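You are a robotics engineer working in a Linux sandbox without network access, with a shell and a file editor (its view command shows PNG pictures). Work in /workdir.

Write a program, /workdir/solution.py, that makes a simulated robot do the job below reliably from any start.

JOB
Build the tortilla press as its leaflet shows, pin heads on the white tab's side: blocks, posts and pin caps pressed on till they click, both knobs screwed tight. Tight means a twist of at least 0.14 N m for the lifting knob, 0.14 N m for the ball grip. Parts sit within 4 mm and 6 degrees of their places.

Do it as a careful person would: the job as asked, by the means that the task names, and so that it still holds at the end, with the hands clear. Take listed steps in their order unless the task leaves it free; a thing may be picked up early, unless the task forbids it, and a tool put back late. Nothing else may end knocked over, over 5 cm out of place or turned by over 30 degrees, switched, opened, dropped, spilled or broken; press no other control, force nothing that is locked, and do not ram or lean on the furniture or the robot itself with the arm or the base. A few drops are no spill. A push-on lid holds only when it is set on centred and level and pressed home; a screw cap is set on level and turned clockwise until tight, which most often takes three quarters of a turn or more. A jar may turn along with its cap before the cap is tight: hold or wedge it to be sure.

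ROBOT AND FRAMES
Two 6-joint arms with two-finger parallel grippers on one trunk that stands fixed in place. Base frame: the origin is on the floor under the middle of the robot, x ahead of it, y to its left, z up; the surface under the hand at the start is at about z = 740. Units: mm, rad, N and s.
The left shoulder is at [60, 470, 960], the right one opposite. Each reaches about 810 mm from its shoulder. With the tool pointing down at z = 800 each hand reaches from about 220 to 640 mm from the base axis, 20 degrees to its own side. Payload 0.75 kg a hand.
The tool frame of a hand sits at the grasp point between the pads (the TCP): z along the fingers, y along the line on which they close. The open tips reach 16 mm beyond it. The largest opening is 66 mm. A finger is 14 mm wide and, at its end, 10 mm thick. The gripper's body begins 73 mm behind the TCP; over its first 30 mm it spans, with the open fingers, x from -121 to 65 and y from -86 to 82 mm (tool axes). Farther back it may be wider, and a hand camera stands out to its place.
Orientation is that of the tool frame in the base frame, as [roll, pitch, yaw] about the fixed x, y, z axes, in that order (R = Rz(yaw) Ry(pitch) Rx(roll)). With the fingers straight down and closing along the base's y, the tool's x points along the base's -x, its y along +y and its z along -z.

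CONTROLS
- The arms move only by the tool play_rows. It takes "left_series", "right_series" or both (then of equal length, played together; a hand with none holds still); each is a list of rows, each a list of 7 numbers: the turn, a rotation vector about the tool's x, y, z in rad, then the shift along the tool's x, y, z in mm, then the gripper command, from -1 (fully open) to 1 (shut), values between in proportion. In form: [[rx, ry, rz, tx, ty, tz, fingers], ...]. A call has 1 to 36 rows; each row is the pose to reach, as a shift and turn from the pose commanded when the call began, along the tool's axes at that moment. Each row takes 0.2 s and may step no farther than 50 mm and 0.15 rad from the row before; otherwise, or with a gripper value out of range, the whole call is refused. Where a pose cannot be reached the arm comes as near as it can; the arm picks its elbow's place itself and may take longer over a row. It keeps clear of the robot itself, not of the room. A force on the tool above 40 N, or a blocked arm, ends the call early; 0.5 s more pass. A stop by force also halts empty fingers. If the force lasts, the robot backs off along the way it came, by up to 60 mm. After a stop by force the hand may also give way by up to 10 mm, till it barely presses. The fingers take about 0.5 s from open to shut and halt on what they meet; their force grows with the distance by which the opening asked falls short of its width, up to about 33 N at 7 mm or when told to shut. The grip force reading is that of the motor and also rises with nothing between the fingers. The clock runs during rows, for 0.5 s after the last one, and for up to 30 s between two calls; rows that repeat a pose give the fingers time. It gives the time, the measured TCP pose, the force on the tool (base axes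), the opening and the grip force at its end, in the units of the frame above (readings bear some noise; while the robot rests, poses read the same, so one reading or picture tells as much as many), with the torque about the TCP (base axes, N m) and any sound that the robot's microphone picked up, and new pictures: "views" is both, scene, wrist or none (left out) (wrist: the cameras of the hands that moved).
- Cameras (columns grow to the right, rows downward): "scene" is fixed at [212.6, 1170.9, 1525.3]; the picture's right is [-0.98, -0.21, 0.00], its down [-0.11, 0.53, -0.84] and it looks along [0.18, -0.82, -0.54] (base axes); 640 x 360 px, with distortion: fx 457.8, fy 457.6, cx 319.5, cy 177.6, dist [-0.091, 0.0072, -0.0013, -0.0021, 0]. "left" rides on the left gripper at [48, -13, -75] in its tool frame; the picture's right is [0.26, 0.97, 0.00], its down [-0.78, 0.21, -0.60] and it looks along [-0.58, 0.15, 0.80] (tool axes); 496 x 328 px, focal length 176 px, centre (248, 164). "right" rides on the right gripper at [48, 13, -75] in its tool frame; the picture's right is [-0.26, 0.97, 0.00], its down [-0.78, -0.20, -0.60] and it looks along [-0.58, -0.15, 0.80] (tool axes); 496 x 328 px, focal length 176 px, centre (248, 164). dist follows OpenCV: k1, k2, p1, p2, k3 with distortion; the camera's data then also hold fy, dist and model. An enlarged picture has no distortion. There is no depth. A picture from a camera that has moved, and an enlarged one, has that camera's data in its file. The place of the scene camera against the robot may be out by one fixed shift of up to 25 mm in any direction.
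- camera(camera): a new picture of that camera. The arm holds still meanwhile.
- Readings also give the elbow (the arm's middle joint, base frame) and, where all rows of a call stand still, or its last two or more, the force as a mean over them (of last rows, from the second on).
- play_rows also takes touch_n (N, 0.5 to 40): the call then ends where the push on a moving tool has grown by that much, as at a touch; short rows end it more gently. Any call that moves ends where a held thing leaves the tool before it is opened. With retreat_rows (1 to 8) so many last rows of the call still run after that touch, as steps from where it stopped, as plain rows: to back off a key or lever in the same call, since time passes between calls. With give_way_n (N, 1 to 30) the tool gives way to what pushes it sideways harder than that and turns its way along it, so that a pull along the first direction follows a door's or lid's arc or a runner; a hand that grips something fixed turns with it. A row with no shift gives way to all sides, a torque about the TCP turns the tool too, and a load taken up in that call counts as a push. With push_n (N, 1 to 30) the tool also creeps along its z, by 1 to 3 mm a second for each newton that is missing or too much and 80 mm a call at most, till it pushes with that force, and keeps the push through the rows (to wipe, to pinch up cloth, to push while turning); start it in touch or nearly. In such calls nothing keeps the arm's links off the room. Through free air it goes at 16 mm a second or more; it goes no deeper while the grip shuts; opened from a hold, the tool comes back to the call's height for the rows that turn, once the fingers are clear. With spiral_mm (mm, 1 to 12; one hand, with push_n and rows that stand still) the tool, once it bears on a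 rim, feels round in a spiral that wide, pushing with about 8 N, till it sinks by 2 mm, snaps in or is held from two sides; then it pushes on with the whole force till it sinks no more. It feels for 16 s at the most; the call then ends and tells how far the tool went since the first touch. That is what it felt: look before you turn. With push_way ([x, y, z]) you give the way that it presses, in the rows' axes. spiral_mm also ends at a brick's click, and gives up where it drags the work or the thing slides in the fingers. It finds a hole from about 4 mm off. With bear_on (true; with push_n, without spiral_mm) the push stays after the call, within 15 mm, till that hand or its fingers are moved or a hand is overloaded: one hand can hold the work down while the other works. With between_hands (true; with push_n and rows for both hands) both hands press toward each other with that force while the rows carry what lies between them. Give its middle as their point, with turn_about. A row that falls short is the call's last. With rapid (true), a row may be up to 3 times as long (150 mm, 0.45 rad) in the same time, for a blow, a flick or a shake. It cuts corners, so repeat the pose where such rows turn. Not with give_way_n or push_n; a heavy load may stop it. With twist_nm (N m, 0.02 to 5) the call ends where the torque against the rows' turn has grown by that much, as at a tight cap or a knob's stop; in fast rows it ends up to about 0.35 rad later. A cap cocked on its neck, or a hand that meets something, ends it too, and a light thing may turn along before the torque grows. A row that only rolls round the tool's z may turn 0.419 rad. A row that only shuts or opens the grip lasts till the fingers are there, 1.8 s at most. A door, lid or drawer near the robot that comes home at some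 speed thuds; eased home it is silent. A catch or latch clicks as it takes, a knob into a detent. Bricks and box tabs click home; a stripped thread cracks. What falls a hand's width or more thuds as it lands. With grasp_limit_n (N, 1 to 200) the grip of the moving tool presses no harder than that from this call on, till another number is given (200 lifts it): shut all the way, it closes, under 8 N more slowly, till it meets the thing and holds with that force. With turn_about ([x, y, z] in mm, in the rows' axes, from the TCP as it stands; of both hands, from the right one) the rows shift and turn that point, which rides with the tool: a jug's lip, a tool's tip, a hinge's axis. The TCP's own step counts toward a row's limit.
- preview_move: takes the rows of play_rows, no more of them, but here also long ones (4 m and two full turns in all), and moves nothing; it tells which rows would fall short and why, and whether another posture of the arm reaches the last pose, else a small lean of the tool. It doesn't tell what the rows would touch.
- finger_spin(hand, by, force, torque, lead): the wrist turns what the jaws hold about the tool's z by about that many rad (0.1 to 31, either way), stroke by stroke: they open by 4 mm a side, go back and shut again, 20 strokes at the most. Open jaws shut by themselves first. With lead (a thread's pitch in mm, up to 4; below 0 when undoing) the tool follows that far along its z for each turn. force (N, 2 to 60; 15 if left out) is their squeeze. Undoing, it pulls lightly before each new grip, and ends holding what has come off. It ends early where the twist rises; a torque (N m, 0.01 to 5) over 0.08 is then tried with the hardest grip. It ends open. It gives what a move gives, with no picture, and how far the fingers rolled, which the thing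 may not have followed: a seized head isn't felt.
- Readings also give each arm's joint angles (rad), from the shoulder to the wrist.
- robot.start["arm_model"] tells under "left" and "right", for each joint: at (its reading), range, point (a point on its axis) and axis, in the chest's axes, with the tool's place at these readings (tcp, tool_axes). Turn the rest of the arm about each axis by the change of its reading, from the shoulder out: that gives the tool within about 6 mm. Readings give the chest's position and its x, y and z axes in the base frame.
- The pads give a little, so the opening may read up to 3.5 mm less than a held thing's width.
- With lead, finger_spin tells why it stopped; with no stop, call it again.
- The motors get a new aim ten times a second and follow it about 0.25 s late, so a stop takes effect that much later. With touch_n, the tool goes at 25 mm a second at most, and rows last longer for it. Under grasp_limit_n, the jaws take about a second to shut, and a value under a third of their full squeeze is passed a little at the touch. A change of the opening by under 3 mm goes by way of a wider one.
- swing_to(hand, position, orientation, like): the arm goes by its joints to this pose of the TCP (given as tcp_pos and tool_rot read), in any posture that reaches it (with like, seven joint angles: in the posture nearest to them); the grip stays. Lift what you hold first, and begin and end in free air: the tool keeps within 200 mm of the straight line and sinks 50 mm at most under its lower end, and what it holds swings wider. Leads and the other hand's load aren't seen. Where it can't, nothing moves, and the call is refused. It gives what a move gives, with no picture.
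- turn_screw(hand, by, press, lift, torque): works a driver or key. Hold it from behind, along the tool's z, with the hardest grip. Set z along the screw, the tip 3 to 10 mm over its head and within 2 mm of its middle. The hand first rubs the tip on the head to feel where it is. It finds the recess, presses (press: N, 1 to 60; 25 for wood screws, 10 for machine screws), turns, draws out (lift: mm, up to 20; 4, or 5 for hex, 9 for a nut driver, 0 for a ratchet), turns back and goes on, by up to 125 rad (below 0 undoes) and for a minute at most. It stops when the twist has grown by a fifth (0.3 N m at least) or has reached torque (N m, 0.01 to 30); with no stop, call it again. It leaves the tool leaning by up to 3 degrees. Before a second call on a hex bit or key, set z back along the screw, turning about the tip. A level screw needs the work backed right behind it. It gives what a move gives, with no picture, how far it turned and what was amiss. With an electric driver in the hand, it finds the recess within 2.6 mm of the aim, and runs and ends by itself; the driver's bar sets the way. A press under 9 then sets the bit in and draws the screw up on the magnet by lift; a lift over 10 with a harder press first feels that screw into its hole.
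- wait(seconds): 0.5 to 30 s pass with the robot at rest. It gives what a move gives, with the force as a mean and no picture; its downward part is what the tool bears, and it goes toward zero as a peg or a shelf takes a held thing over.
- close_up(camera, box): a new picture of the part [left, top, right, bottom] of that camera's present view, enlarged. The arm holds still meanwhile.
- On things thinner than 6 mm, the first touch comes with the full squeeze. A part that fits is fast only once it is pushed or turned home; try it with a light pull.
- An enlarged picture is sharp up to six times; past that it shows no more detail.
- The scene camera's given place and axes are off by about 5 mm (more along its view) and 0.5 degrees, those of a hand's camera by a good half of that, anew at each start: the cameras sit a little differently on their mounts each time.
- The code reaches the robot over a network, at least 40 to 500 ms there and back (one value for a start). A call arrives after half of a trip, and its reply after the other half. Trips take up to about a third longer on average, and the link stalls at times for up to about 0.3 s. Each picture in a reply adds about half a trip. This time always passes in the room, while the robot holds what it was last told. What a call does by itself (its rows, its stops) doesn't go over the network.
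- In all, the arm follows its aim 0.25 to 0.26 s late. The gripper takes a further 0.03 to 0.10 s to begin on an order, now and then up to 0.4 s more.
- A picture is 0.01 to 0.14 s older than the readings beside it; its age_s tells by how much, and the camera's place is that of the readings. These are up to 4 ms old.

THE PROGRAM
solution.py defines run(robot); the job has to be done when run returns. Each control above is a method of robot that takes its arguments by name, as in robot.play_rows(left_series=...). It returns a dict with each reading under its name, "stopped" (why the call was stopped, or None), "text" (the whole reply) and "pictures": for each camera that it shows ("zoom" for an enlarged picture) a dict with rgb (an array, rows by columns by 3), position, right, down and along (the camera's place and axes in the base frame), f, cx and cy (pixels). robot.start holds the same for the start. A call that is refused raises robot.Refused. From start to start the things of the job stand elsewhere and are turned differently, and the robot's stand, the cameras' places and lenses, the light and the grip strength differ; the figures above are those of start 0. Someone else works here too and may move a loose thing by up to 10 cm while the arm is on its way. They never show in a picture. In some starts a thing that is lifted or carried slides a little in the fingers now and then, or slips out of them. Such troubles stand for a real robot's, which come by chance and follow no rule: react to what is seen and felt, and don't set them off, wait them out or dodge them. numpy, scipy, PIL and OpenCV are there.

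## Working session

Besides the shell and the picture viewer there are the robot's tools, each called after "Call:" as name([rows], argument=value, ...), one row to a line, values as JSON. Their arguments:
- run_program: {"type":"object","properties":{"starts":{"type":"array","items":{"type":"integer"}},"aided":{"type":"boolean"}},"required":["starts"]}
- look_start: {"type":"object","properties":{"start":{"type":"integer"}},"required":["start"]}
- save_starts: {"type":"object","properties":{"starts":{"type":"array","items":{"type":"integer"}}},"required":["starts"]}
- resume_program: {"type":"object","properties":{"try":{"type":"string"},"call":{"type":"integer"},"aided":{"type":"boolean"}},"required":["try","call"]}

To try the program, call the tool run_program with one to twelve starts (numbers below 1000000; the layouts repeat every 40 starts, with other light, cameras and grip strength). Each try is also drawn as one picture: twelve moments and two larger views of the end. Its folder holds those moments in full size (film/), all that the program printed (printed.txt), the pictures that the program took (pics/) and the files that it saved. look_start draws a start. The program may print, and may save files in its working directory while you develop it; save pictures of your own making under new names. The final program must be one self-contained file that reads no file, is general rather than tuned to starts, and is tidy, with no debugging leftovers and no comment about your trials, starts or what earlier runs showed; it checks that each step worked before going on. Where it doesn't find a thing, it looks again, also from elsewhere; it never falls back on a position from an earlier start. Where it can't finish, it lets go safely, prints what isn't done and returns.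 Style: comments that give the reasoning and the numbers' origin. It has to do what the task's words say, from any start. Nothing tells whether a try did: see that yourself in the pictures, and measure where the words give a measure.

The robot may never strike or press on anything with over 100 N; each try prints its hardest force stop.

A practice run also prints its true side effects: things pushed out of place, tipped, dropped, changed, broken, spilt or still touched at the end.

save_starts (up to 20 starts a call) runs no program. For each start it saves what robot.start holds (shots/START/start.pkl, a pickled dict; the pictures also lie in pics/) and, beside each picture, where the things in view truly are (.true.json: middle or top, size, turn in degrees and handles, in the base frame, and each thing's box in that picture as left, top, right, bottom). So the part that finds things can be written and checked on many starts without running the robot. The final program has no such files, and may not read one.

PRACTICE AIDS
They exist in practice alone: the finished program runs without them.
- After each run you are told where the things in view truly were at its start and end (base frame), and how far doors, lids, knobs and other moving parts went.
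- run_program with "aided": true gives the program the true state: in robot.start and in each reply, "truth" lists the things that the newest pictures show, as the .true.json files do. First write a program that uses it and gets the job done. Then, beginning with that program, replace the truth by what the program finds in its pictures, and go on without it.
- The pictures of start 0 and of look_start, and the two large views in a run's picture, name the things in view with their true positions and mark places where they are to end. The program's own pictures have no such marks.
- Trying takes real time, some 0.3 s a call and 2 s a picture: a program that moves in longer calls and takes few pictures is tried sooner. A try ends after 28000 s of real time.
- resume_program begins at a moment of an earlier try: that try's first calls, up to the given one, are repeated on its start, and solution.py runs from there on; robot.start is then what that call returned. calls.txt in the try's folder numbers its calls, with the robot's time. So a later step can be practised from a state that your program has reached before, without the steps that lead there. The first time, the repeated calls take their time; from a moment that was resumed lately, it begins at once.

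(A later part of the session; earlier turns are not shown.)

```bash
cd /workdir; ps aux | grep -c "mock.py"; cat /tmp/m3.txt | cut -c1-200; wc -l src/*.py; ls runs | tail -30
```

```text
1
corner [ 300. -250.] base [403. 124.]
The tortilla press is built.
14r2 512 1097 cpu 190
corner [ 300. -300.] base [486.  65.]
The tortilla press is built.
21r3 486 1031 cpu 79
corner [ 250. -100.] base [428. 279.]
press cap 2 on: there is no room to slide the press to where the hands can work on it
press cap 2 on: there is no room to slide the press to where the hands can work on it
press cap 2 on: there is no room to slide the press to where the hands can work on it
press cap 2 on: there is no room to slide the press to where the hands can work on it
press cap 2 on: there is no room to slide the press to where the hands can work on it
press cap 2 on: there is no room to slide the press to where the hands can work on it
press cap 2 on: there is no room to slide the press to where the hands can work on it
press cap 2 on: there is no room to slide the press to where the hands can work on it
Not done: press cap 2 on; screw the ball grip tight; make sure of the blocks and posts; set plate and lever straight
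4r4 302 664 cpu 84
corner [ 250. -150.] base [395. 215.]
The tortilla press is built.
5r5 485 1057 cpu 50
corner [ 250. -200.] base [402. 148.]
The tortilla press is built.
12r6 500 1074 cpu 53
corner [ 300. -200.] base [485. 154.]
The tortilla press is built.
19r7 498 1042 cpu 56
corner [ 250. -250.] base [404. 115.]
The tortilla press is built.
26r8 484 1036 cpu 50
corner [ 250. -100.] base [406. 250.]
The tortilla press is built.
3r9 481 1004 cpu 61
corner [ 300. -100.] base [451. 258.]
The tortilla press is built.
10r10 473 1030 cpu 74
corner [ 200. -300.] base [322.  72.]
The tortilla press is built.
17r11 542 1165 cpu 80
corner [ 250. -250.] base [395. 101.]
The tortilla press is built.
24r12 510 1104 cpu 50
corner [ 300. -100.] base [451. 255.]
The tortilla press is built.
1r13 497 1069 cpu 73
corner [ 200. -150.] base [307. 222.]
The tortilla press is built.
8r14 471 999 cpu 39
corner [ 300. -150.] base [452. 197.]
press block 2 on: no hand can take the block to its place
press block 2 on: no hand can take the block to its place
press block 2 on: no hand can take the block to its place
press block 2 on: no hand can take the block to its place
press block 2 on: no hand can take the block to its place
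press block 2 on: no hand can take the block to its place
press block 2 on: no hand can take the block to its place
press block 2 on: no hand can take the block to its place
Not done: press block 2 on; press post 1 on; press post 2 on; lay the disc in; lay the plate on; push the long pin in; screw the lifting knob tight; lay the lever between the posts; push the short pin
15r15 26 46 cpu 2
corner [ 250. -200.] base [383. 174.]
The tortilla press is built.
22r16 521 1118 cpu 65
corner [ 250. -100.] base [425. 271.]
The tortilla press is built.
29r17 483 1024 cpu 69
corner [ 300. -250.] base [428. 107.]
The tortilla press is built.
6r18 486 1043 cpu 104
corner [ 250. -100.] base [379. 257.]
The tortilla press is built.
13r19 471 1006 cpu 123
corner [ 300. -250.] base [423. 111.]
The tortilla press is built.
20r20 524 1116 cpu 70
corner [ 250. -150.] base [422. 219.]
The tortilla press is built.
27r21 511 1106 cpu 77
corner [ 300. -250.] base [478. 129.]
screw the lifting knob tight: no hand can take the knob to its place
screw the lifting knob tight: no hand can take the knob to its place
screw the lifting knob tight: no hand can take the knob to its place
screw the lifting knob tight: no hand can take the knob to its place
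screw the lifting knob tight: no hand can take the knob to its place
screw the lifting knob tight: no hand can take the knob to its place
screw the lifting knob tight: no hand can take the knob to its place
screw the lifting knob tight: no hand can take the knob to its place
Not done: screw the lifting knob tight; lay the lever between the posts; push the short pin in; press cap 1 on; press cap 2 on; screw the ball grip tight; make sure of the blocks and posts; set plate 
4r22 172 390 cpu 21
corner [ 200. -150.] base [304. 196.]
The tortilla press is built.
11r23 536 1142 cpu 95
corner [ 250. -250.] base [371. 126.]
The tortilla press is built.
18r24 511 1116 cpu 60
corner [ 250. -300.] base [440.  53.]
screw the lifting knob tight: no hand can take the knob to its place
screw the lifting knob tight: no hand can take the knob to its place
screw the lifting knob tight: no hand can take the knob to its place
screw the lifting knob tight: no hand can take the knob to its place
screw the lifting knob tight: no hand can take the knob to its place
screw the lifting knob tight: no hand can take the knob to its place
screw the lifting knob tight: no hand can take the knob to its place
screw the lifting knob tight: no hand can take the knob to its place
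Not done: screw the lifting knob tight; lay the lever between the posts; push the short pin in; press cap 1 on; press cap 2 on; screw the ball grip tight; make sure of the blocks and posts; set plate 
25r25 182 404 cpu 19
corner [ 250. -300.] base [405.  98.]
The tortilla press is built.
2r26 509 1113 cpu 56
corner [ 200. -150.] base [377. 219.]
The tortilla press is built.
9r27 502 1095 cpu 64
corner [ 250. -100.] base [395. 265.]
The tortilla press is built.
16r28 469 996 cpu 50
corner [ 300. -300.] base [403.  71.]
The tortilla press is built.
23r29 510 1101 cpu 59
corner [ 200. -250.] base [340. 134.]
The tortilla press is built.
0r30 500 1098 cpu 47
corner [ 250. -100.] base [368. 263.]
The tortilla press is built.
7r31 480 1025 cpu 55
corner [ 300. -300.] base [403.  74.]
The tortilla press is built.
14r32 498 1091 cpu 55
corner [ 300. -250.] base [486. 115.]
The tortilla press is built.
21r33 498 1070 cpu 61
corner [ 200. -300.] base [378.  79.]
The tortilla press is built.
4r34 457 1001 cpu 45
corner [ 200. -250.] base [345. 115.]
The tortilla press is built.
5r35 512 1111 cpu 47
corner [ 250. -250.] base [402.  98.]
The tortilla press is built.
12r36 499 1069 cpu 49
corner [ 200. -150.] base [385. 204.]
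The tortilla press is built.
19r37 510 1098 cpu 71
corner [ 200. -250.] base [354. 115.]
The tortilla press is built.
26r38 501 1101 cpu 56
corner [ 300. -200.] base [456. 150.]
The tortilla press is built.
3r39 495 1071 cpu 61
corner [ 250. -150.] base [401. 208.]
The tortilla press is built.
10r40 486 1087 cpu 67
corner [ 250. -100.] base [372. 272.]
The tortilla press is built.
17r41 467 982 cpu 44
corner [ 200. -150.] base [345. 201.]
The tortilla press is built.
24r42 488 1048 cpu 59
corner [ 250. -200.] base [401. 155.]
The tortilla press is built.
1r43 511 1104 cpu 73
corner [ 250. -300.] base [357.  72.]
The tortilla press is built.
8r44 490 1056 cpu 45
corner [ 300. -200.] base [452. 147.]
The tortilla press is built.
15r45 522 1117 cpu 62
corner [ 250. -100.] base [383. 274.]
The tortilla press is built.
22r46 456 969 cpu 47
corner [ 200. -150.] base [375. 221.]
The tortilla press is built.
29r47 499 1081 cpu 48
corner [ 200. -250.] base [328. 107.]
The tortilla press is built.
6r48 541 1184 cpu 63
corner [ 200. -250.] base [329. 107.]
The tortilla press is built.
13r49 475 1032 cpu 41
corner [ 300. -150.] base [423. 211.]
The tortilla press is built.
20r50 507 1099 cpu 75
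   213 src/a_geom.py
   176 src/b_parts.py
   284 src/c_vision.py
   109 src/d_belief.py
   372 src/e_arm.py
   216 src/f_world.py
   486 src/g_plan.py
   439 src/h_skills.py
   271 src/i_find.py
   517 src/k_job.py
  3083 total
034_start13
034_start2
034_start3
034_start4
034_start5
034_start8
035_start54
035_start58
036_start20
036_start21
036_start22
036_start23
036_start24
036_start25
036_start26
036_start27
036_start28
036_start29
038_start41
038_start44
038_start46
038_start47
038_start48
038_start49
038_start50
038_start52
038_start55
038_start65
038_start66
038_start98
```

```bash
cd /workdir; cat src/k_job.py
```

```text
# ----------------------------------------------------------------------------------------------
# The job, in the leaflet's order
# ----------------------------------------------------------------------------------------------
FIRM = 22.0      # in N. Blocks and posts click at 4 to 12 N; a hand presses with nearly 4 N for each mm.
LET_GO = 18.0    # once its tip is in the last hole, a held pin binds; it is let go so many mm short of home


class Job:
    def __init__(self, robot):
        self.world = World(robot)
        self.hands, self.finder, self.link = Hands(self.world), Finder(self.world), self.world.link
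        self.planner, self.base = self.hands.planner, self.finder.base
        # The parts that have clicked home, by their seat; pins that are home and knobs that are tight.
        self.uprights, self.caps, self.fast = {}, {}, set()
        self.surveyed = self.pressed = self.straight = self.upset = False
        self.lost, self.slides = [], 0

    def to_do(self):
        """The steps that are not done yet: what each is called, its method and its arguments."""
        steps = [(self.surveyed, "find the parts", self.survey)]
        steps += [(k in self.uprights, f"press {kind} {k % 2 + 1} on", self.upright, k) for k, (kind, _) in enumerate(UPRIGHT_SEATS)]
        steps += [(self.fitted("disc"), "lay the disc in", self.disc),
                  (self.fitted("plate"), "lay the plate on", self.plate),
                  (self.fitted("long pin") in self.fast, "push the long pin in", self.pin, "plate"),
                  (self.fitted("knob") in self.fast, "screw the lifting knob tight", self.knob, "knob", "plate"),
                  (self.fitted("lever"), "lay the lever between the posts", self.lever),
                  (self.fitted("short pin") in self.fast, "push the short pin in", self.pin, "lever")]
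        steps += [(len(self.caps) > k, f"press cap {k + 1} on", self.cap) for k in range(2)]
        steps += [(self.fitted("ball") in self.fast, "screw the ball grip tight", self.knob, "ball", "lever"),
                  (self.pressed and not self.clicks_short(), "make sure of the blocks and posts", self.press_again),
                  (self.straight, "set plate and lever straight", self.finish)]
        return [step for done, *step in steps if not done]

    def run(self):
        failures = collections.Counter()
        while self.to_do():
            name, step, *arguments = self.to_do()[0]
            if failures[name] >= 8:
                break
            try:
                if self.upset:
                    self.recover()
                elif self.clicks_short():
                    self.press_again()
                else:
                    step(*arguments)
            except Exception as trouble:
                print(f"{name}: {trouble}")
                failures[name] += 1
                self.upset, lost = True, getattr(trouble, "lost", None)
                self.lost += [lost] * (lost not in (None, *self.lost))
                for arm in self.world.arms:
                    arm.setbacks += [arm.pose] * int(arm.pose[2, 3] < TABLE + 150)

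    def stand_clear(self):
        for arm in sorted(self.world.arms, key=lambda arm: arm.pose[2, 3]):
            try:
                self.hands.withdraw(arm)
                if arm.load:
                    self.hands.set_down(arm, self.planner.aside(arm, []))
                self.world.park(arm)
            except Exception as trouble:
                print(f"clearing the {arm.side} hand: {trouble}")

    def survey(self):
        self.finder.survey()
        self.surveyed = True

    # Getting over troubles
    def recover(self):
        """Frees both hands and finds out where everything is now."""
        world, hands = self.world, self.hands
        for arm in world.arms:
            hands.withdraw(arm)
        for arm in world.arms:
            if arm.load:
                hands.see_load(arm)
                # What isn't where it was may be anywhere within 100 mm.
                hands.set_down(arm, self.planner.aside(arm, [(thing.middle, thing.shape.reach + 100) for thing in self.lost]))
        while self.lost:
            thing = self.lost[0]
            if thing in world.things and not self.pinned(thing) and not self.look_again(thing):
                self.fast.discard(thing)
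                self.caps = {kind: cap for kind, cap in self.caps.items() if cap is not thing}
                self.finder.lose(thing)
            self.lost.pop(0)
        if self.surveyed:
            self.finder.search(fallen=True)
            self.review()
        self.upset = False

    def look_again(self, thing):
        """Whether a thing shows near its old place from some other side. What was dropped may lie
        any way, and is searched for anew."""
        lowest = apply(thing.pose, thing.shape.corners)[:, 2].min()
        for heading in (0, 110, -110) if thing.holder or lowest < TABLE + 5 else ():
            arm = self.world.overlook(thing.middle, 130 + thing.shape.reach, self.world.arms, heading)
            thing.loosen([3, 3, 1], [0.5, 0.5, 3])
            if arm and thing.holder:
                self.hands.see_work(arm, thing.holder, touched=True)
            if arm and self.world.see(arm, thing):
                return True
            if not thing.holder:
                break
        return False

    def review(self):
        """Looks at the press from above: at how plate and lever lie on it, and whether a pin that has
        no cap yet has crept out."""
        self.mount()
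        arm = self.world.overlook(self.base.middle + 30 * Z, 240, self.world.arms)
        if arm is None:
            raise Trouble("no camera gets above the press")
        self.hands.see_work(arm, self.base, touched=True)
        for part in filter(None, map(self.fitted, HINGED)):
            # One that is pinned and doesn't show is taken to be askew.
            for pose in [part.place.value] + [HINGED[part.kind].seat @ swung(part.kind, degrees) for degrees in (0, 3)]:
                lay(part, pose)
                shake(part)
                if self.world.see(arm, part):
                    break
            else:
                if not self.pinned(part):
                    raise Trouble(f"the {part.kind} is not where it was", lost=part)
        for pin in [pin for pin in self.fast if pin.kind in PIN_LENGTH and pin.kind not in self.caps]:
            if self.gap_at_head(arm, pin) > 4:
                self.fast.remove(pin)
        return arm

    def gap_at_head(self, arm, pin):
        """How far a pin on the press is from home; nan if it doesn't show anywhere along its holes."""
        world, seat, slack = self.world, PIN_SEATS[pin.kind], spread_of([0.5, 0.3, 4], [0.4, 0.5, 0.1])
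        places = [seat @ shift(0, 0.8, -gap) for gap in range(1, 50, 8)]

        def found_near(place):
            """A few edges fit anywhere, also where the head would be sunk in the wood."""
            pin.place.reset(place, slack)
            return world.see(arm, pin) and (inv(seat) @ pin.place.value)[2, 3] < 2.5

        if not found_near(places[0]):
            pin.place.reset(places[0], slack)
            poses = [self.base.pose @ place for place in places]
            picture = arm.shoot(np.vstack([apply(pose, pin.shape.corners) for pose in poses]), 5)
            _, fit = world.best_of(arm, pin, pin.shape, picture, [(pose, world.expect(arm, pin)[2]) for pose in poses])
            along = (inv(poses[0]) @ arm.eye @ fit.pose)[2, 3]
            if fit.support < least_support(pin) or not found_near(places[0] @ shift(z=along)):
                pin.place.reset(places[0], slack)
                return np.nan
        return -(inv(seat) @ pin.place.value)[2, 3]

    def clicks_short(self):
        return self.link.clicks < len(self.uprights) + len(self.caps)

    def mount(self):
        """Blocks and posts count as pieces of the base and help to find it, unless one may be loose."""
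        parts, self.base.shape = list(self.uprights.values()), SHAPES["base"]
        self.world.things = [thing for thing in self.world.things if thing not in parts] + parts * self.clicks_short()
        for part in parts * (not self.clicks_short()):
            self.base.shape = self.base.shape.joined(part.shape, part.place.value)

    def press_again(self):
        """Presses on posts and blocks till what has popped loose is back, or at the end on each of them,
        since the microphone can miss a pop. The posts come first: a knock has most leverage on them."""
        hands, world, link, popped = self.hands, self.world, self.link, self.clicks_short()
        for k in (1 + popped) * sorted(self.uprights, reverse=True):
            part, seat, arm = self.uprights[k], self.uprights[k].place.value, self.review()
            part.place.reset(seat, spread_of([0.5, 0.5, 3], [2, 6, 2]))
            if popped and not (self.pinned(part) or world.see(arm, part)) and world.in_sight(arm, part) > 120:
                del self.uprights[k]
                part.ride_on(None)
                raise Trouble(f"a {part.kind} has come off", lost=part)
            part.place.reset(seat, 0 * np.eye(6))
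            try:
                prod = self.planner.prod(part, part.pose, world.arms)
            except Trouble:
                continue
            past, before = hands.reach(prod, self.base, -Z), link.snaps
            for distance in (4, 7):
                if link.snaps == before and prod.arm.force[2] < FIRM:
                    prod.arm.glide(past(distance), 20)
            hands.rise(prod.arm)
            if popped and not self.clicks_short():
                break
        if popped or not self.clicks_short():
            unexplained, link.clicks = self.clicks_short(), len(self.uprights) + len(self.caps)
            self.pressed, arm = not popped, self.review()
            for cap in self.caps.values() if unexplained else ():
                hands.spot(arm, cap)

    # The parts
    def loose(self, kind):
        """The parts of a kind that are not on the press yet, the nearest first."""
        parts = [part for part in self.world.all(kind) if part.root is not self.base]
        return sorted(parts, key=lambda part: np.linalg.norm(part.middle - self.base.middle))

    def fitted(self, kind):
        return next((part for part in self.world.all(kind) if part.root is self.base), None)

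    def pinned(self, part):
        """Whether a pin or its thread keeps a part on the press."""
        pin = {"plate": "long pin", "block": "long pin", "lever": "short pin", "post": "short pin"}.get(part.kind)
        return self.fitted(pin) is not None or part.turned > 2 * np.pi

    def bring(self, kind, host, seat):
        part = self.loose(kind)[0]
        return self.hands.fetch(part, host, self.planner.puts(part, host.pose @ seat, 40 * Z))

    def offset(self, kind, point):
        """How far a point of the plate or the lever is from its place."""
        return apply(inv(HINGED[kind].seat) @ self.fitted(kind).place.value, point) - point

    # Steps 2 to 4, and 7
    def upright(self, k):
        hands, base, (kind, seat) = self.hands, self.base, UPRIGHT_SEATS[k]
        arm, seat = self.bring(kind, base, seat)
        fitting, before, down = Fitting(arm, base, seat, DOWEL), self.link.snaps, False
        hands.line_up(fitting)
        try:
            hands.enter(fitting, 6)
            for short in (-4.5, -7.5):
                if self.link.snaps == before and arm.force[2] < FIRM:
                    arm.glide(fitting.tool(short), 20)
            if self.link.snaps == before:
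                hands.look_at(fitting, touched=True)
                # The microphone can miss a click. The count is one short then, so all are pressed again.
                down = fitting.short() < 2 and arm.force[2] > 18
        finally:
            if arm.load and (down or self.link.snaps > before):
                self.uprights[k], fitting.part.holder, arm.held, arm.load = fitting.part, base, None, None
                fitting.part.place.reset(seat, 0 * np.eye(6))
                self.mount()
        if k not in self.uprights:
            raise Trouble(f"the {kind} doesn't click home")
        arm.set_fingers(arm.gap + 8)
        hands.rise(arm)

    def disc(self):
        hands, base = self.hands, self.base
        arm, seat = self.bring("disc", base, DISC_SEAT)
        fitting = Fitting(arm, base, seat, 3)
        hands.line_up(fitting)
        arm.close_in(fitting.tool(7), fitting.way, 0.9, fitting.nose, tries=4)
        arm.glide(fitting.tool(-1), 20)
        # The recess is only 1.3 mm wider than the disc: rubbed round in it, the disc drops in.
        hands.rub(fitting, 9 * [-1.5], ring(2.2, 8)[:, :2])
        hands.leave(fitting)
        if np.linalg.norm(fitting.miss()[:2]) > 2.5:
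            fitting.part.ride_on(None)
            raise Trouble("the disc is not in its recess")

    def plate(self):
        hands, base = self.hands, self.base
        arm, seat = self.bring("plate", base, PLATE_SEAT)
        # The plate's back edge is only 4 mm from the blocks, so it comes down farther from them.
        fitting = Fitting(arm, base, seat, 24, HINGED["plate"].hole)
        fitting.aside = np.array([-14.0, 0])
        hands.line_up(fitting, 45)
        fitting.aside = np.array([-1.5, 0])
        hands.enter(fitting, 8, (3, 1.5), sway=2.5)
        hands.lay_down(fitting)

    def lever(self):
        hands, base = self.hands, self.base
        self.straighten("plate", 2.5)
        arm, seat = self.bring("lever", base, LEVER_SEAT)
        fitting = Fitting(arm, base, seat, 25, HINGED["lever"].hole)
        hands.line_up(fitting)
        hands.enter(fitting, 10, (3, 1))
        hands.lay_down(fitting)

    def straighten(self, kind, across, along=np.inf):
        """Brings the tail of the plate or the lever within so many mm of its place across the press,
        and its hole along the press. Fingers that are far from the hole set it straightest."""
        part, (_, hole, tail, _) = self.fitted(kind), HINGED[kind]
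        for _ in range(3):
            off = self.offset(kind, hole)[0]
            if abs(off) < along and abs(self.offset(kind, tail)[1]) < across:
                return
            take = cheapest(Hold(take.cost - take.grip.cost / 2 + 200 / abs(take.grip.pose[0, 3] - hole[0]), take.arm, take.grip)
                            for take in self.planner.takes(part))
            if take.arm is None:
                raise Trouble(f"no hand can take hold of the {kind}")
            self.hands.centre(part, take, -off * (abs(off) > along / 2))

    # Steps 5 and 8
    def pin(self, hinged):
        kind = HINGED[hinged].pin
        if not self.fitted(kind):
            # The hand has to be as far out as the pin is long. That is at the end of its reach if the tab faces away.
            task = Placing(self.planner, self.loose(kind)[0], PIN_SEATS[kind] @ shift(z=-LET_GO), (LET_GO - PIN_LENGTH[kind] - 8) * Y)
            if self.slide_press([task]):
                return
            # The pin's tip is chamfered by 1.3 mm and has 0.85 mm of play in each hole.
            self.straighten(hinged, 5, 1.6)
            self.thread(task, self.offset(hinged, HINGED[hinged].hole)[0])
        if not self.clicks_short():
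            self.push_home(self.fitted(kind))
            self.review()
            self.fast.add(self.fitted(kind))

    def thread(self, task, offset):
        """Leads a pin through its three holes. offset is how far the middle one lies off along x."""
        hands, base, pin = self.hands, self.base, task.part
        home, length = PIN_SEATS[pin.kind], PIN_LENGTH[pin.kind]
        arm, seat = hands.fetch(pin, base, task.puts(base.pose))
        fitting = Fitting(arm, base, seat @ shift(z=LET_GO), length, (0, 0, length), Z)
        hands.line_up(fitting)
        hands.enter(fitting, 8, (2, 2))
        aside, wiggles = fitting.aside, list(ring(1.8, 7, 0, 14 * np.pi / 3)[:, :2])
        middle, short = np.clip(offset, -0.8, 0.8) * seat[0, :2], fitting.short()

        def leave():
            pin.holder = base
            pin.place.reset(home @ shift(0, 0.8, -short), spread_of([0.5, 0.3, 2], [0.4, 0.5, 0.1]))

        def far_enough():
            """If something has popped loose, it goes only as far as it must to lie safely."""
            return 2 * LET_GO if self.clicks_short() else LET_GO + 3

        try:
            while short > far_enough():
                arm.glide(fitting.tool(max(short - 11, LET_GO)), 20)
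                hands.see_work(arm, base, touched=True)
                before, short = short, fitting.short()
                fitting.aside = (aside + middle) * short / length
                if short > max(before - 5, far_enough()):
                    if not wiggles:
                        raise Trouble(f"the {pin.kind} sticks")
                    fitting.aside = fitting.aside + wiggles.pop()
                    arm.glide(fitting.tool(short + 4), 20)
                    short = fitting.short()
        except Trouble:
            # A pin that slips from the fingers now stays in its holes.
            if not arm.held:
                leave()
            raise
        hands.let_go(arm, base, 6)
        leave()
        hands.rise(arm)

    def push_home(self, pin):
        """With the shut fingers, and gently: 3 N sideways can pop a post off."""
        hands, base, seat = self.hands, self.base, PIN_SEATS[pin.kind]
        for tries in range(4):
            short = -(inv(seat) @ pin.place.value)[2, 3]
            prod = self.planner.prod(pin, base.pose @ seat, self.world.arms)
            prod.pose = prod.pose @ shift(z=-short)
            arm, past = prod.arm, hands.reach(prod, base, Y)
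            # In steps of 7 mm at the most, so that a post that pops loose is not pushed over.
            for depth in np.linspace(0, short + 0.5 + tries, max(int(short / 7), 0) + 2)[1:]:
                arm.glide(past(depth), 20)
                if self.clicks_short():
                    break
            arm.glide(past(min(depth, short) - 12))
            pin.place.value = seat @ shift(z=min(depth - short, 0))
            hands.rise(arm, 40)
            arm.opening = 50.0
            hands.rise(arm, 20)
            if self.find_pin(arm, pin) < 2.5:
                return
            if self.clicks_short():
                raise Trouble(f"the {pin.kind} has popped a block or post loose")
        raise Trouble(f"the {pin.kind} doesn't go home")

    def find_pin(self, arm, pin):
        """The gap at a pin's head, seen from where the hand is or else from other sides."""
        head = apply(self.base.pose @ PIN_SEATS[pin.kind], -HEAD * Z)
        others = (self.world.overlook(head, 170, self.world.arms, heading) for heading in (0, 110, -110))
        for arm in filter(None, itertools.chain([arm], others)):
            self.hands.see_work(arm, self.base, touched=True)
            gap = self.gap_at_head(arm, pin)
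            if np.isfinite(gap):
                return gap
        pin.ride_on(None)
        raise Trouble(f"the {pin.kind} is not in its holes", lost=pin)

    # Steps 6 and 10
    def knob(self, kind, hinged):
        hands, host, seat, height = self.hands, self.fitted(hinged), shift(*STUDS[kind]), PITCH * THREADS[kind]
        if not self.fitted(kind):
            if kind == "knob":
                # Askew, the plate would leave the fingers no room beside the posts.
                self.straighten(hinged, 3.5)
            elif self.slide_press(self.crowning()):
                return
            arm, turned = self.bring(kind, host, seat)
            fitting = Fitting(arm, host, turned, STUD)
            hands.line_up(fitting)
            hands.enter(fitting, 6)
            # It stays on only if it bears on the thread's start when it is let go.
            for past in (1.5, 2.5, 3.5):
                arm.glide(fitting.tool(height - past), 20)
                if fitting.short() > height - past + 1.2 and arm.force[2] > 5:
                    break
            hands.let_go(arm, host, 9)
            fitting.part.turned = 0.0
            hands.rise(arm)
            shake(host)
        part = self.fitted(kind)
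        part.place.reset(seat @ shift(z=max(height - PITCH * part.turned / (2 * np.pi), 0)), spread_of([0.3, 0.3, 1.5], 0.1))
        try:
            arm = hands.screw(part)
        finally:
            shake(host)
        part.place.reset(seat @ shift(z=1), spread_of([0.3, 0.3, 2.5], 0.1))
        hands.rise(arm)
        hands.see_work(arm, host, touched=True)
        hands.spot(arm, part)
        if part.place.value[2, 3] > seat[2, 3] + 3:
            raise Trouble(f"the {kind} is stiff but not down")
        self.fast.add(part)
        self.review()

    def crowning(self):
        return [Placing(self.planner, ball, LEVER_SEAT @ shift(*LEVER_STUD), 40 * Z) for ball in self.loose("ball")]

    # Step 9
    def slide_press(self, tasks):
        """Slides the press to where the hands can do the first of these tasks, and tells whether it did.
        That shakes its parts, so the step begins anew. After two slides it is tried as the press stands."""
        plan = self.planner.slide(self.base, tasks) if self.slides < 2 else None
        self.slides = self.slides + 1 if plan else 0
        if plan is None:
            return False
        prods, way, hemmed_in = plan
        rims = np.vstack([apply(pose, PRESS_RIM[:, :3]) for pose in way])
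        fingers_on_way = [(hand(0), pose @ prod.grip.pose) for pose in way for prod in prods]
        with self.base.supposed_at(way[-1]):
            puts = {task.part: task.puts(way[-1]) for task in tasks}
        for part in [part for kind in GRIPS for part in self.loose(kind)]:
            room = min(self.world.distances([part])(rims).min(), gap_between(part.shape, part.pose, fingers_on_way, 15))
            if part in hemmed_in or room < 15 and not part.holder:
                self.hands.move_aside(part, self.base, puts.get(part, []), [(pose[:3, 3], 185) for pose in way[::4]])
        for prod in prods:
            prod.pose = self.base.pose
        self.hands.slide(self.base, prods, way)
        self.review()
        if np.linalg.norm(difference(self.base.pose, way[-1]) * [1, 1, 0, 0, 0, 150]) < 15:
            self.slides = 2
        return True

    def cap(self):
        hands, base, cap = self.hands, self.base, self.loose("cap")[0]
        # Askew, they would leave the fingers no room beside the long pin's end.
        self.straighten("plate", 3.5)
        self.straighten("lever", 4.5)
        # The pin that lies best between the arms comes first.
        pins = sorted((self.fitted(kind) for kind in PIN_LENGTH if kind not in self.caps), key=lambda pin: abs(pin.middle[1]))
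        tasks = [Capping(self.planner, pin, part) for pin, part in zip(pins, self.loose("cap"))]
        if self.slide_press(tasks + self.crowning()):
            return
        pin, kind = pins[0], pins[0].kind
        clicks = self.link.most = self.link.clicks
        arm, seat = hands.fetch(cap, base, tasks[0].puts(base.pose))
        # The pin lies 0.8 mm under the holes' middle. The cap goes 9 mm onto it, but the pin can give way
        # by 2.5 mm: the other hand stays that far from its head, or it would pop the post off.
        fitting, on = Fitting(arm, base, moved(seat, -0.8 * Z), 9 - 2.5), False
        hands.line_up(fitting)
        prod = self.planner.prod(pin, base.pose @ PIN_SEATS[kind], [self.world.other(arm)], [(hand(21), fitting.tool(0))])
        backer, past = prod.arm, hands.reach(prod, base, Y, alone=False)
        try:
            backer.glide(past(-2.5), 20)
            hands.enter(fitting, 5, (1.6, 1.6))
            on = self.pinch(fitting, backer, past, clicks)
        finally:
            # Drawn off again, a cap that may be on would take the pin and the post along.
            if arm.load and (on or self.link.most > clicks):
                self.caps[kind] = cap
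                cap.holder, arm.held, arm.load = base, None, None
                cap.place.reset(fitting.seat, spread_of(0.7, 0.5))
                arm.set_fingers(arm.gap + 6)
            backer.glide(past(-14))
            hands.rise(backer)
        if kind not in self.caps:
            raise Trouble(f"the cap doesn't click onto the {kind}")
        hands.rise(arm)

    def pinch(self, fitting, backer, past, clicks):
        """Both hands lean on the pin harder and harder, till there are more clicks than before. Tells
        whether the cap is on. Till it clicks, mostly under 4 N, it stands 4 mm farther out; the hands
        share that, so that neither cap nor head bears on the wood."""
        arm, link, snaps, ahead, out = fitting.arm, self.link, self.link.snaps, -1.5, 0.0
        for force in (2, 3, 4, 6, 9, 13, 17, 21):
            # After a pop, a snap may be the post's, so the cap gets enough to be sure.
            if link.most > clicks or link.snaps > snaps and force > 13:
                break
            link.play({arm: arm.leaning(fitting.tool(1), force * fitting.way),
                       backer: backer.leaning(past(ahead), -force * fitting.way, yielding=True)})
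            out = (backer.pose - past(0))[:3, 3] @ fitting.way
            ahead = min(ahead + np.clip(0.7 * (out - 2), -1.5, 1.5), 1.5)
        # If no click was heard, the hands' distance tells: it is 9 mm more with the cap stuck on the pin's tip.
        on = link.snaps > snaps or fitting.short() + out < 5
        link.play({each: each.leaning(each.pose, 0 * X, yielding=True) for each in (arm, backer)})
        return on

    def finish(self):
        """Plate and lever can swing by some degrees on their pins. The lever lies on the plate, so
        it is set straight last."""
        for kind in HINGED:
            self.review()
            self.straighten(kind, 2.5)
        self.review()
        for kind in HINGED:
            if abs(self.offset(kind, HINGED[kind].tail)[1]) > 3.5:
                raise Trouble(f"the {kind} doesn't stay straight")
        self.straight = True


def run(robot):
    job = Job(robot)
    try:
        job.run()
    finally:
        job.stand_clear()
    if job.link.cracked:
        print("Something cracked on the way.")
    print("Not done: " + "; ".join(name for name, *_ in job.to_do()) if job.to_do() else "The tortilla press is built.")
```

```bash
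cd /workdir; tail -5 /tmp/m3.txt; cat tr.sh; for s in 98 65 47; do echo == $s; grep 'TROUBLE\|heard: pop\|, pop\|SLIDE\|####' runs/038_start$s/trace.txt | cut -c1-190 | head -50; done
```

```text
The tortilla press is built.
13r49 475 1032 cpu 41
corner [ 300. -150.] base [423. 211.]
The tortilla press is built.
20r50 507 1099 cpu 75
#!/bin/bash
# compact trace: tr.sh run first last  (F=1: all fits)
awk -v a=${2:-0} -v b=${3:-99999} '$1>=a && $1<=b' runs/$1/trace.txt | { if [ -z "$F" ]; then grep -Ev "fit .* ok sup .* sur [0-2]\.|  = |pick |line_up|let_go|fetch |leave "; else cat; fi; } | sed -E 's/^ *([0-9]+) +[0-9.]+ /\1 /; s/ sd \[.*//; s/ trim \[[^]]*\]//; s/\]z\[[^]]*\]/]/g; s/ True//; s/ +/ /g; s/\[ /[/g; s/ \]/]/g; s/\. / /g; s/\.\]/]/g; s/\.0([],])/\1/g; s/, \{\}//g; s/, /,/g' | cut -c1-${W:-200}
== 98
   0    0.0 #### step survey
  63   61.6 #### step upright 0
  66   69.6 #### TROUBLE Trouble('the block is not where it was') spot:67 < come_down:81 < straddle:93 < grasp:98 < pick:113 < fetch:166 < bring:206 < upright:215
  77   84.9 #### step upright 0
 100  122.1 #### step upright 1
 124  161.7 #### step upright 2
 149  205.3 #### step upright 3
 171  241.8 #### step disc
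 195  283.6 #### step plate
 224  339.8 #### step pin plate
 276  420.4 #### step knob knob plate
 410  688.8 #### step lever
 448  750.4 #### step pin lever
 482  809.4     > play_rows {} heard: pop
 608 1016.2 #### step pin lever
 612 1024.8 #### TROUBLE Trouble('the base is not where it was') see_work:226 < reach:334 < push_home:348 < pin:297
 620 1037.3 #### step pin lever
 624 1045.9 #### TROUBLE Trouble('the base is not where it was') see_work:226 < reach:334 < push_home:348 < pin:297
 632 1058.4 #### step pin lever
 661 1114.0 #### TROUBLE Trouble('the short pin is not in its holes') find_pin:375 < push_home:359 < pin:297
 685 1140.5 #### step pin lever
 704 1181.6 #### TROUBLE Trouble('the short pin is not where it was') spot:67 < come_down:81 < straddle:93 < grasp:98 < pick:113 < fetch:166 < thread:305 < pin:295
 712 1192.7 #### step pin lever
 715 1199.6 #### TROUBLE Trouble('the short pin is not where it was') spot:67 < come_down:81 < straddle:93 < grasp:98 < pick:113 < fetch:166 < thread:305 < pin:295
 723 1210.7 #### step pin lever
 726 1218.0 #### TROUBLE Trouble('the short pin is not where it was') spot:67 < come_down:81 < straddle:93 < grasp:98 < pick:113 < fetch:166 < thread:305 < pin:295
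 734 1229.2 #### step pin lever
 737 1236.2 #### TROUBLE Trouble('the short pin is not where it was') spot:67 < come_down:81 < straddle:93 < grasp:98 < pick:113 < fetch:166 < thread:305 < pin:295
 749 1249.2 #### step pin lever
 749 1249.2 #### TROUBLE Trouble('there is no room to slide the press to where the hands can work on it') slide:404 < slide_press:421 < pin:291
== 65
   0    0.0 #### step survey
  63   58.8 #### step upright 0
  86   99.3 #### step upright 1
 127  171.2 #### step upright 2
 149  208.8 #### step upright 3
 175  262.9 #### step disc
 199  306.8 #### step plate
 240  378.8 #### step pin plate
 314  503.0 #### step knob knob plate
 460  793.3 #### step lever
 526  906.7 #### step pin lever
 594 1029.1 #### step cap
 654 1160.1 #### step cap
 671 1204.3  SLIDE to [350.9  10.1] 96.1 via [350.9 210.1] [('left', array([130., -47.,  23.]), array([-0.41,  0.23, -0.88]), np.float64(0.2)), ('right', array([-129.,    0.,   23.]), array(
 678 1223.9      > play_rows {} heard: pop, pop
 849 1516.4 #### step cap
 853 1524.8 #### TROUBLE Trouble('the base is not where it was') see_work:226 < come_down:81 < centre:315 < straighten:283 < cap:445
 864 1534.7 #### step cap
 868 1542.8 #### TROUBLE Trouble('the base is not where it was') see_work:226 < come_down:81 < centre:315 < straighten:283 < cap:445
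 879 1552.9 #### step cap
 899 1598.7 #### TROUBLE Trouble('the fingers missed the lever') centre:318 < straighten:283 < cap:446
 909 1608.8 #### step cap
 929 1654.7 #### TROUBLE Trouble('the fingers missed the lever') centre:318 < straighten:283 < cap:446
 939 1664.8 #### step cap
 960 1712.8 #### TROUBLE Trouble('the fingers missed the lever') centre:318 < straighten:283 < cap:446
 970 1723.0 #### step cap
 981 1754.2 #### TROUBLE Trouble('the fingers missed the lever') centre:318 < straighten:283 < cap:446
 991 1764.3 #### step cap
1000 1791.2 #### TROUBLE Trouble('the fingers missed the lever') centre:318 < straighten:283 < cap:446
1010 1801.5 #### step cap
1018 1826.5 #### TROUBLE Trouble('the fingers missed the lever') centre:318 < straighten:283 < cap:446
== 47
   0    0.0 #### step survey
  67   64.9 #### step upright 0
  89  101.8 #### step upright 1
 111  136.8 #### step upright 2
 134  179.0 #### step upright 3
 157  212.9 #### step disc
 202  297.6 #### step plate
 205  304.7 #### TROUBLE Trouble('the plate is not where it was') spot:67 < come_down:81 < straddle:93 < grasp:98 < pick:113 < fetch:166 < bring:206 < plate:253
 216  319.6 #### step plate
 254  375.0 #### step pin plate
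 321  486.3 #### step knob knob plate
 454  744.4 #### step lever
 467  764.9 #### TROUBLE Trouble("the lever can't be seen in the fingers") check_load:147 < pick:116 < fetch:166 < bring:206 < lever:265
 479  779.8 #### step lever
 482  786.3 #### TROUBLE Trouble('the lever is not where it was') spot:67 < come_down:81 < straddle:93 < grasp:98 < pick:113 < fetch:166 < bring:206 < lever:265
 489  796.4 #### step lever
 497  813.8 #### TROUBLE Trouble('the lever slipped out of the fingers') play:370 < play:222 < glide:283 < rise:58 < pick:115 < fetch:166 < bring:206 < lever:265
```

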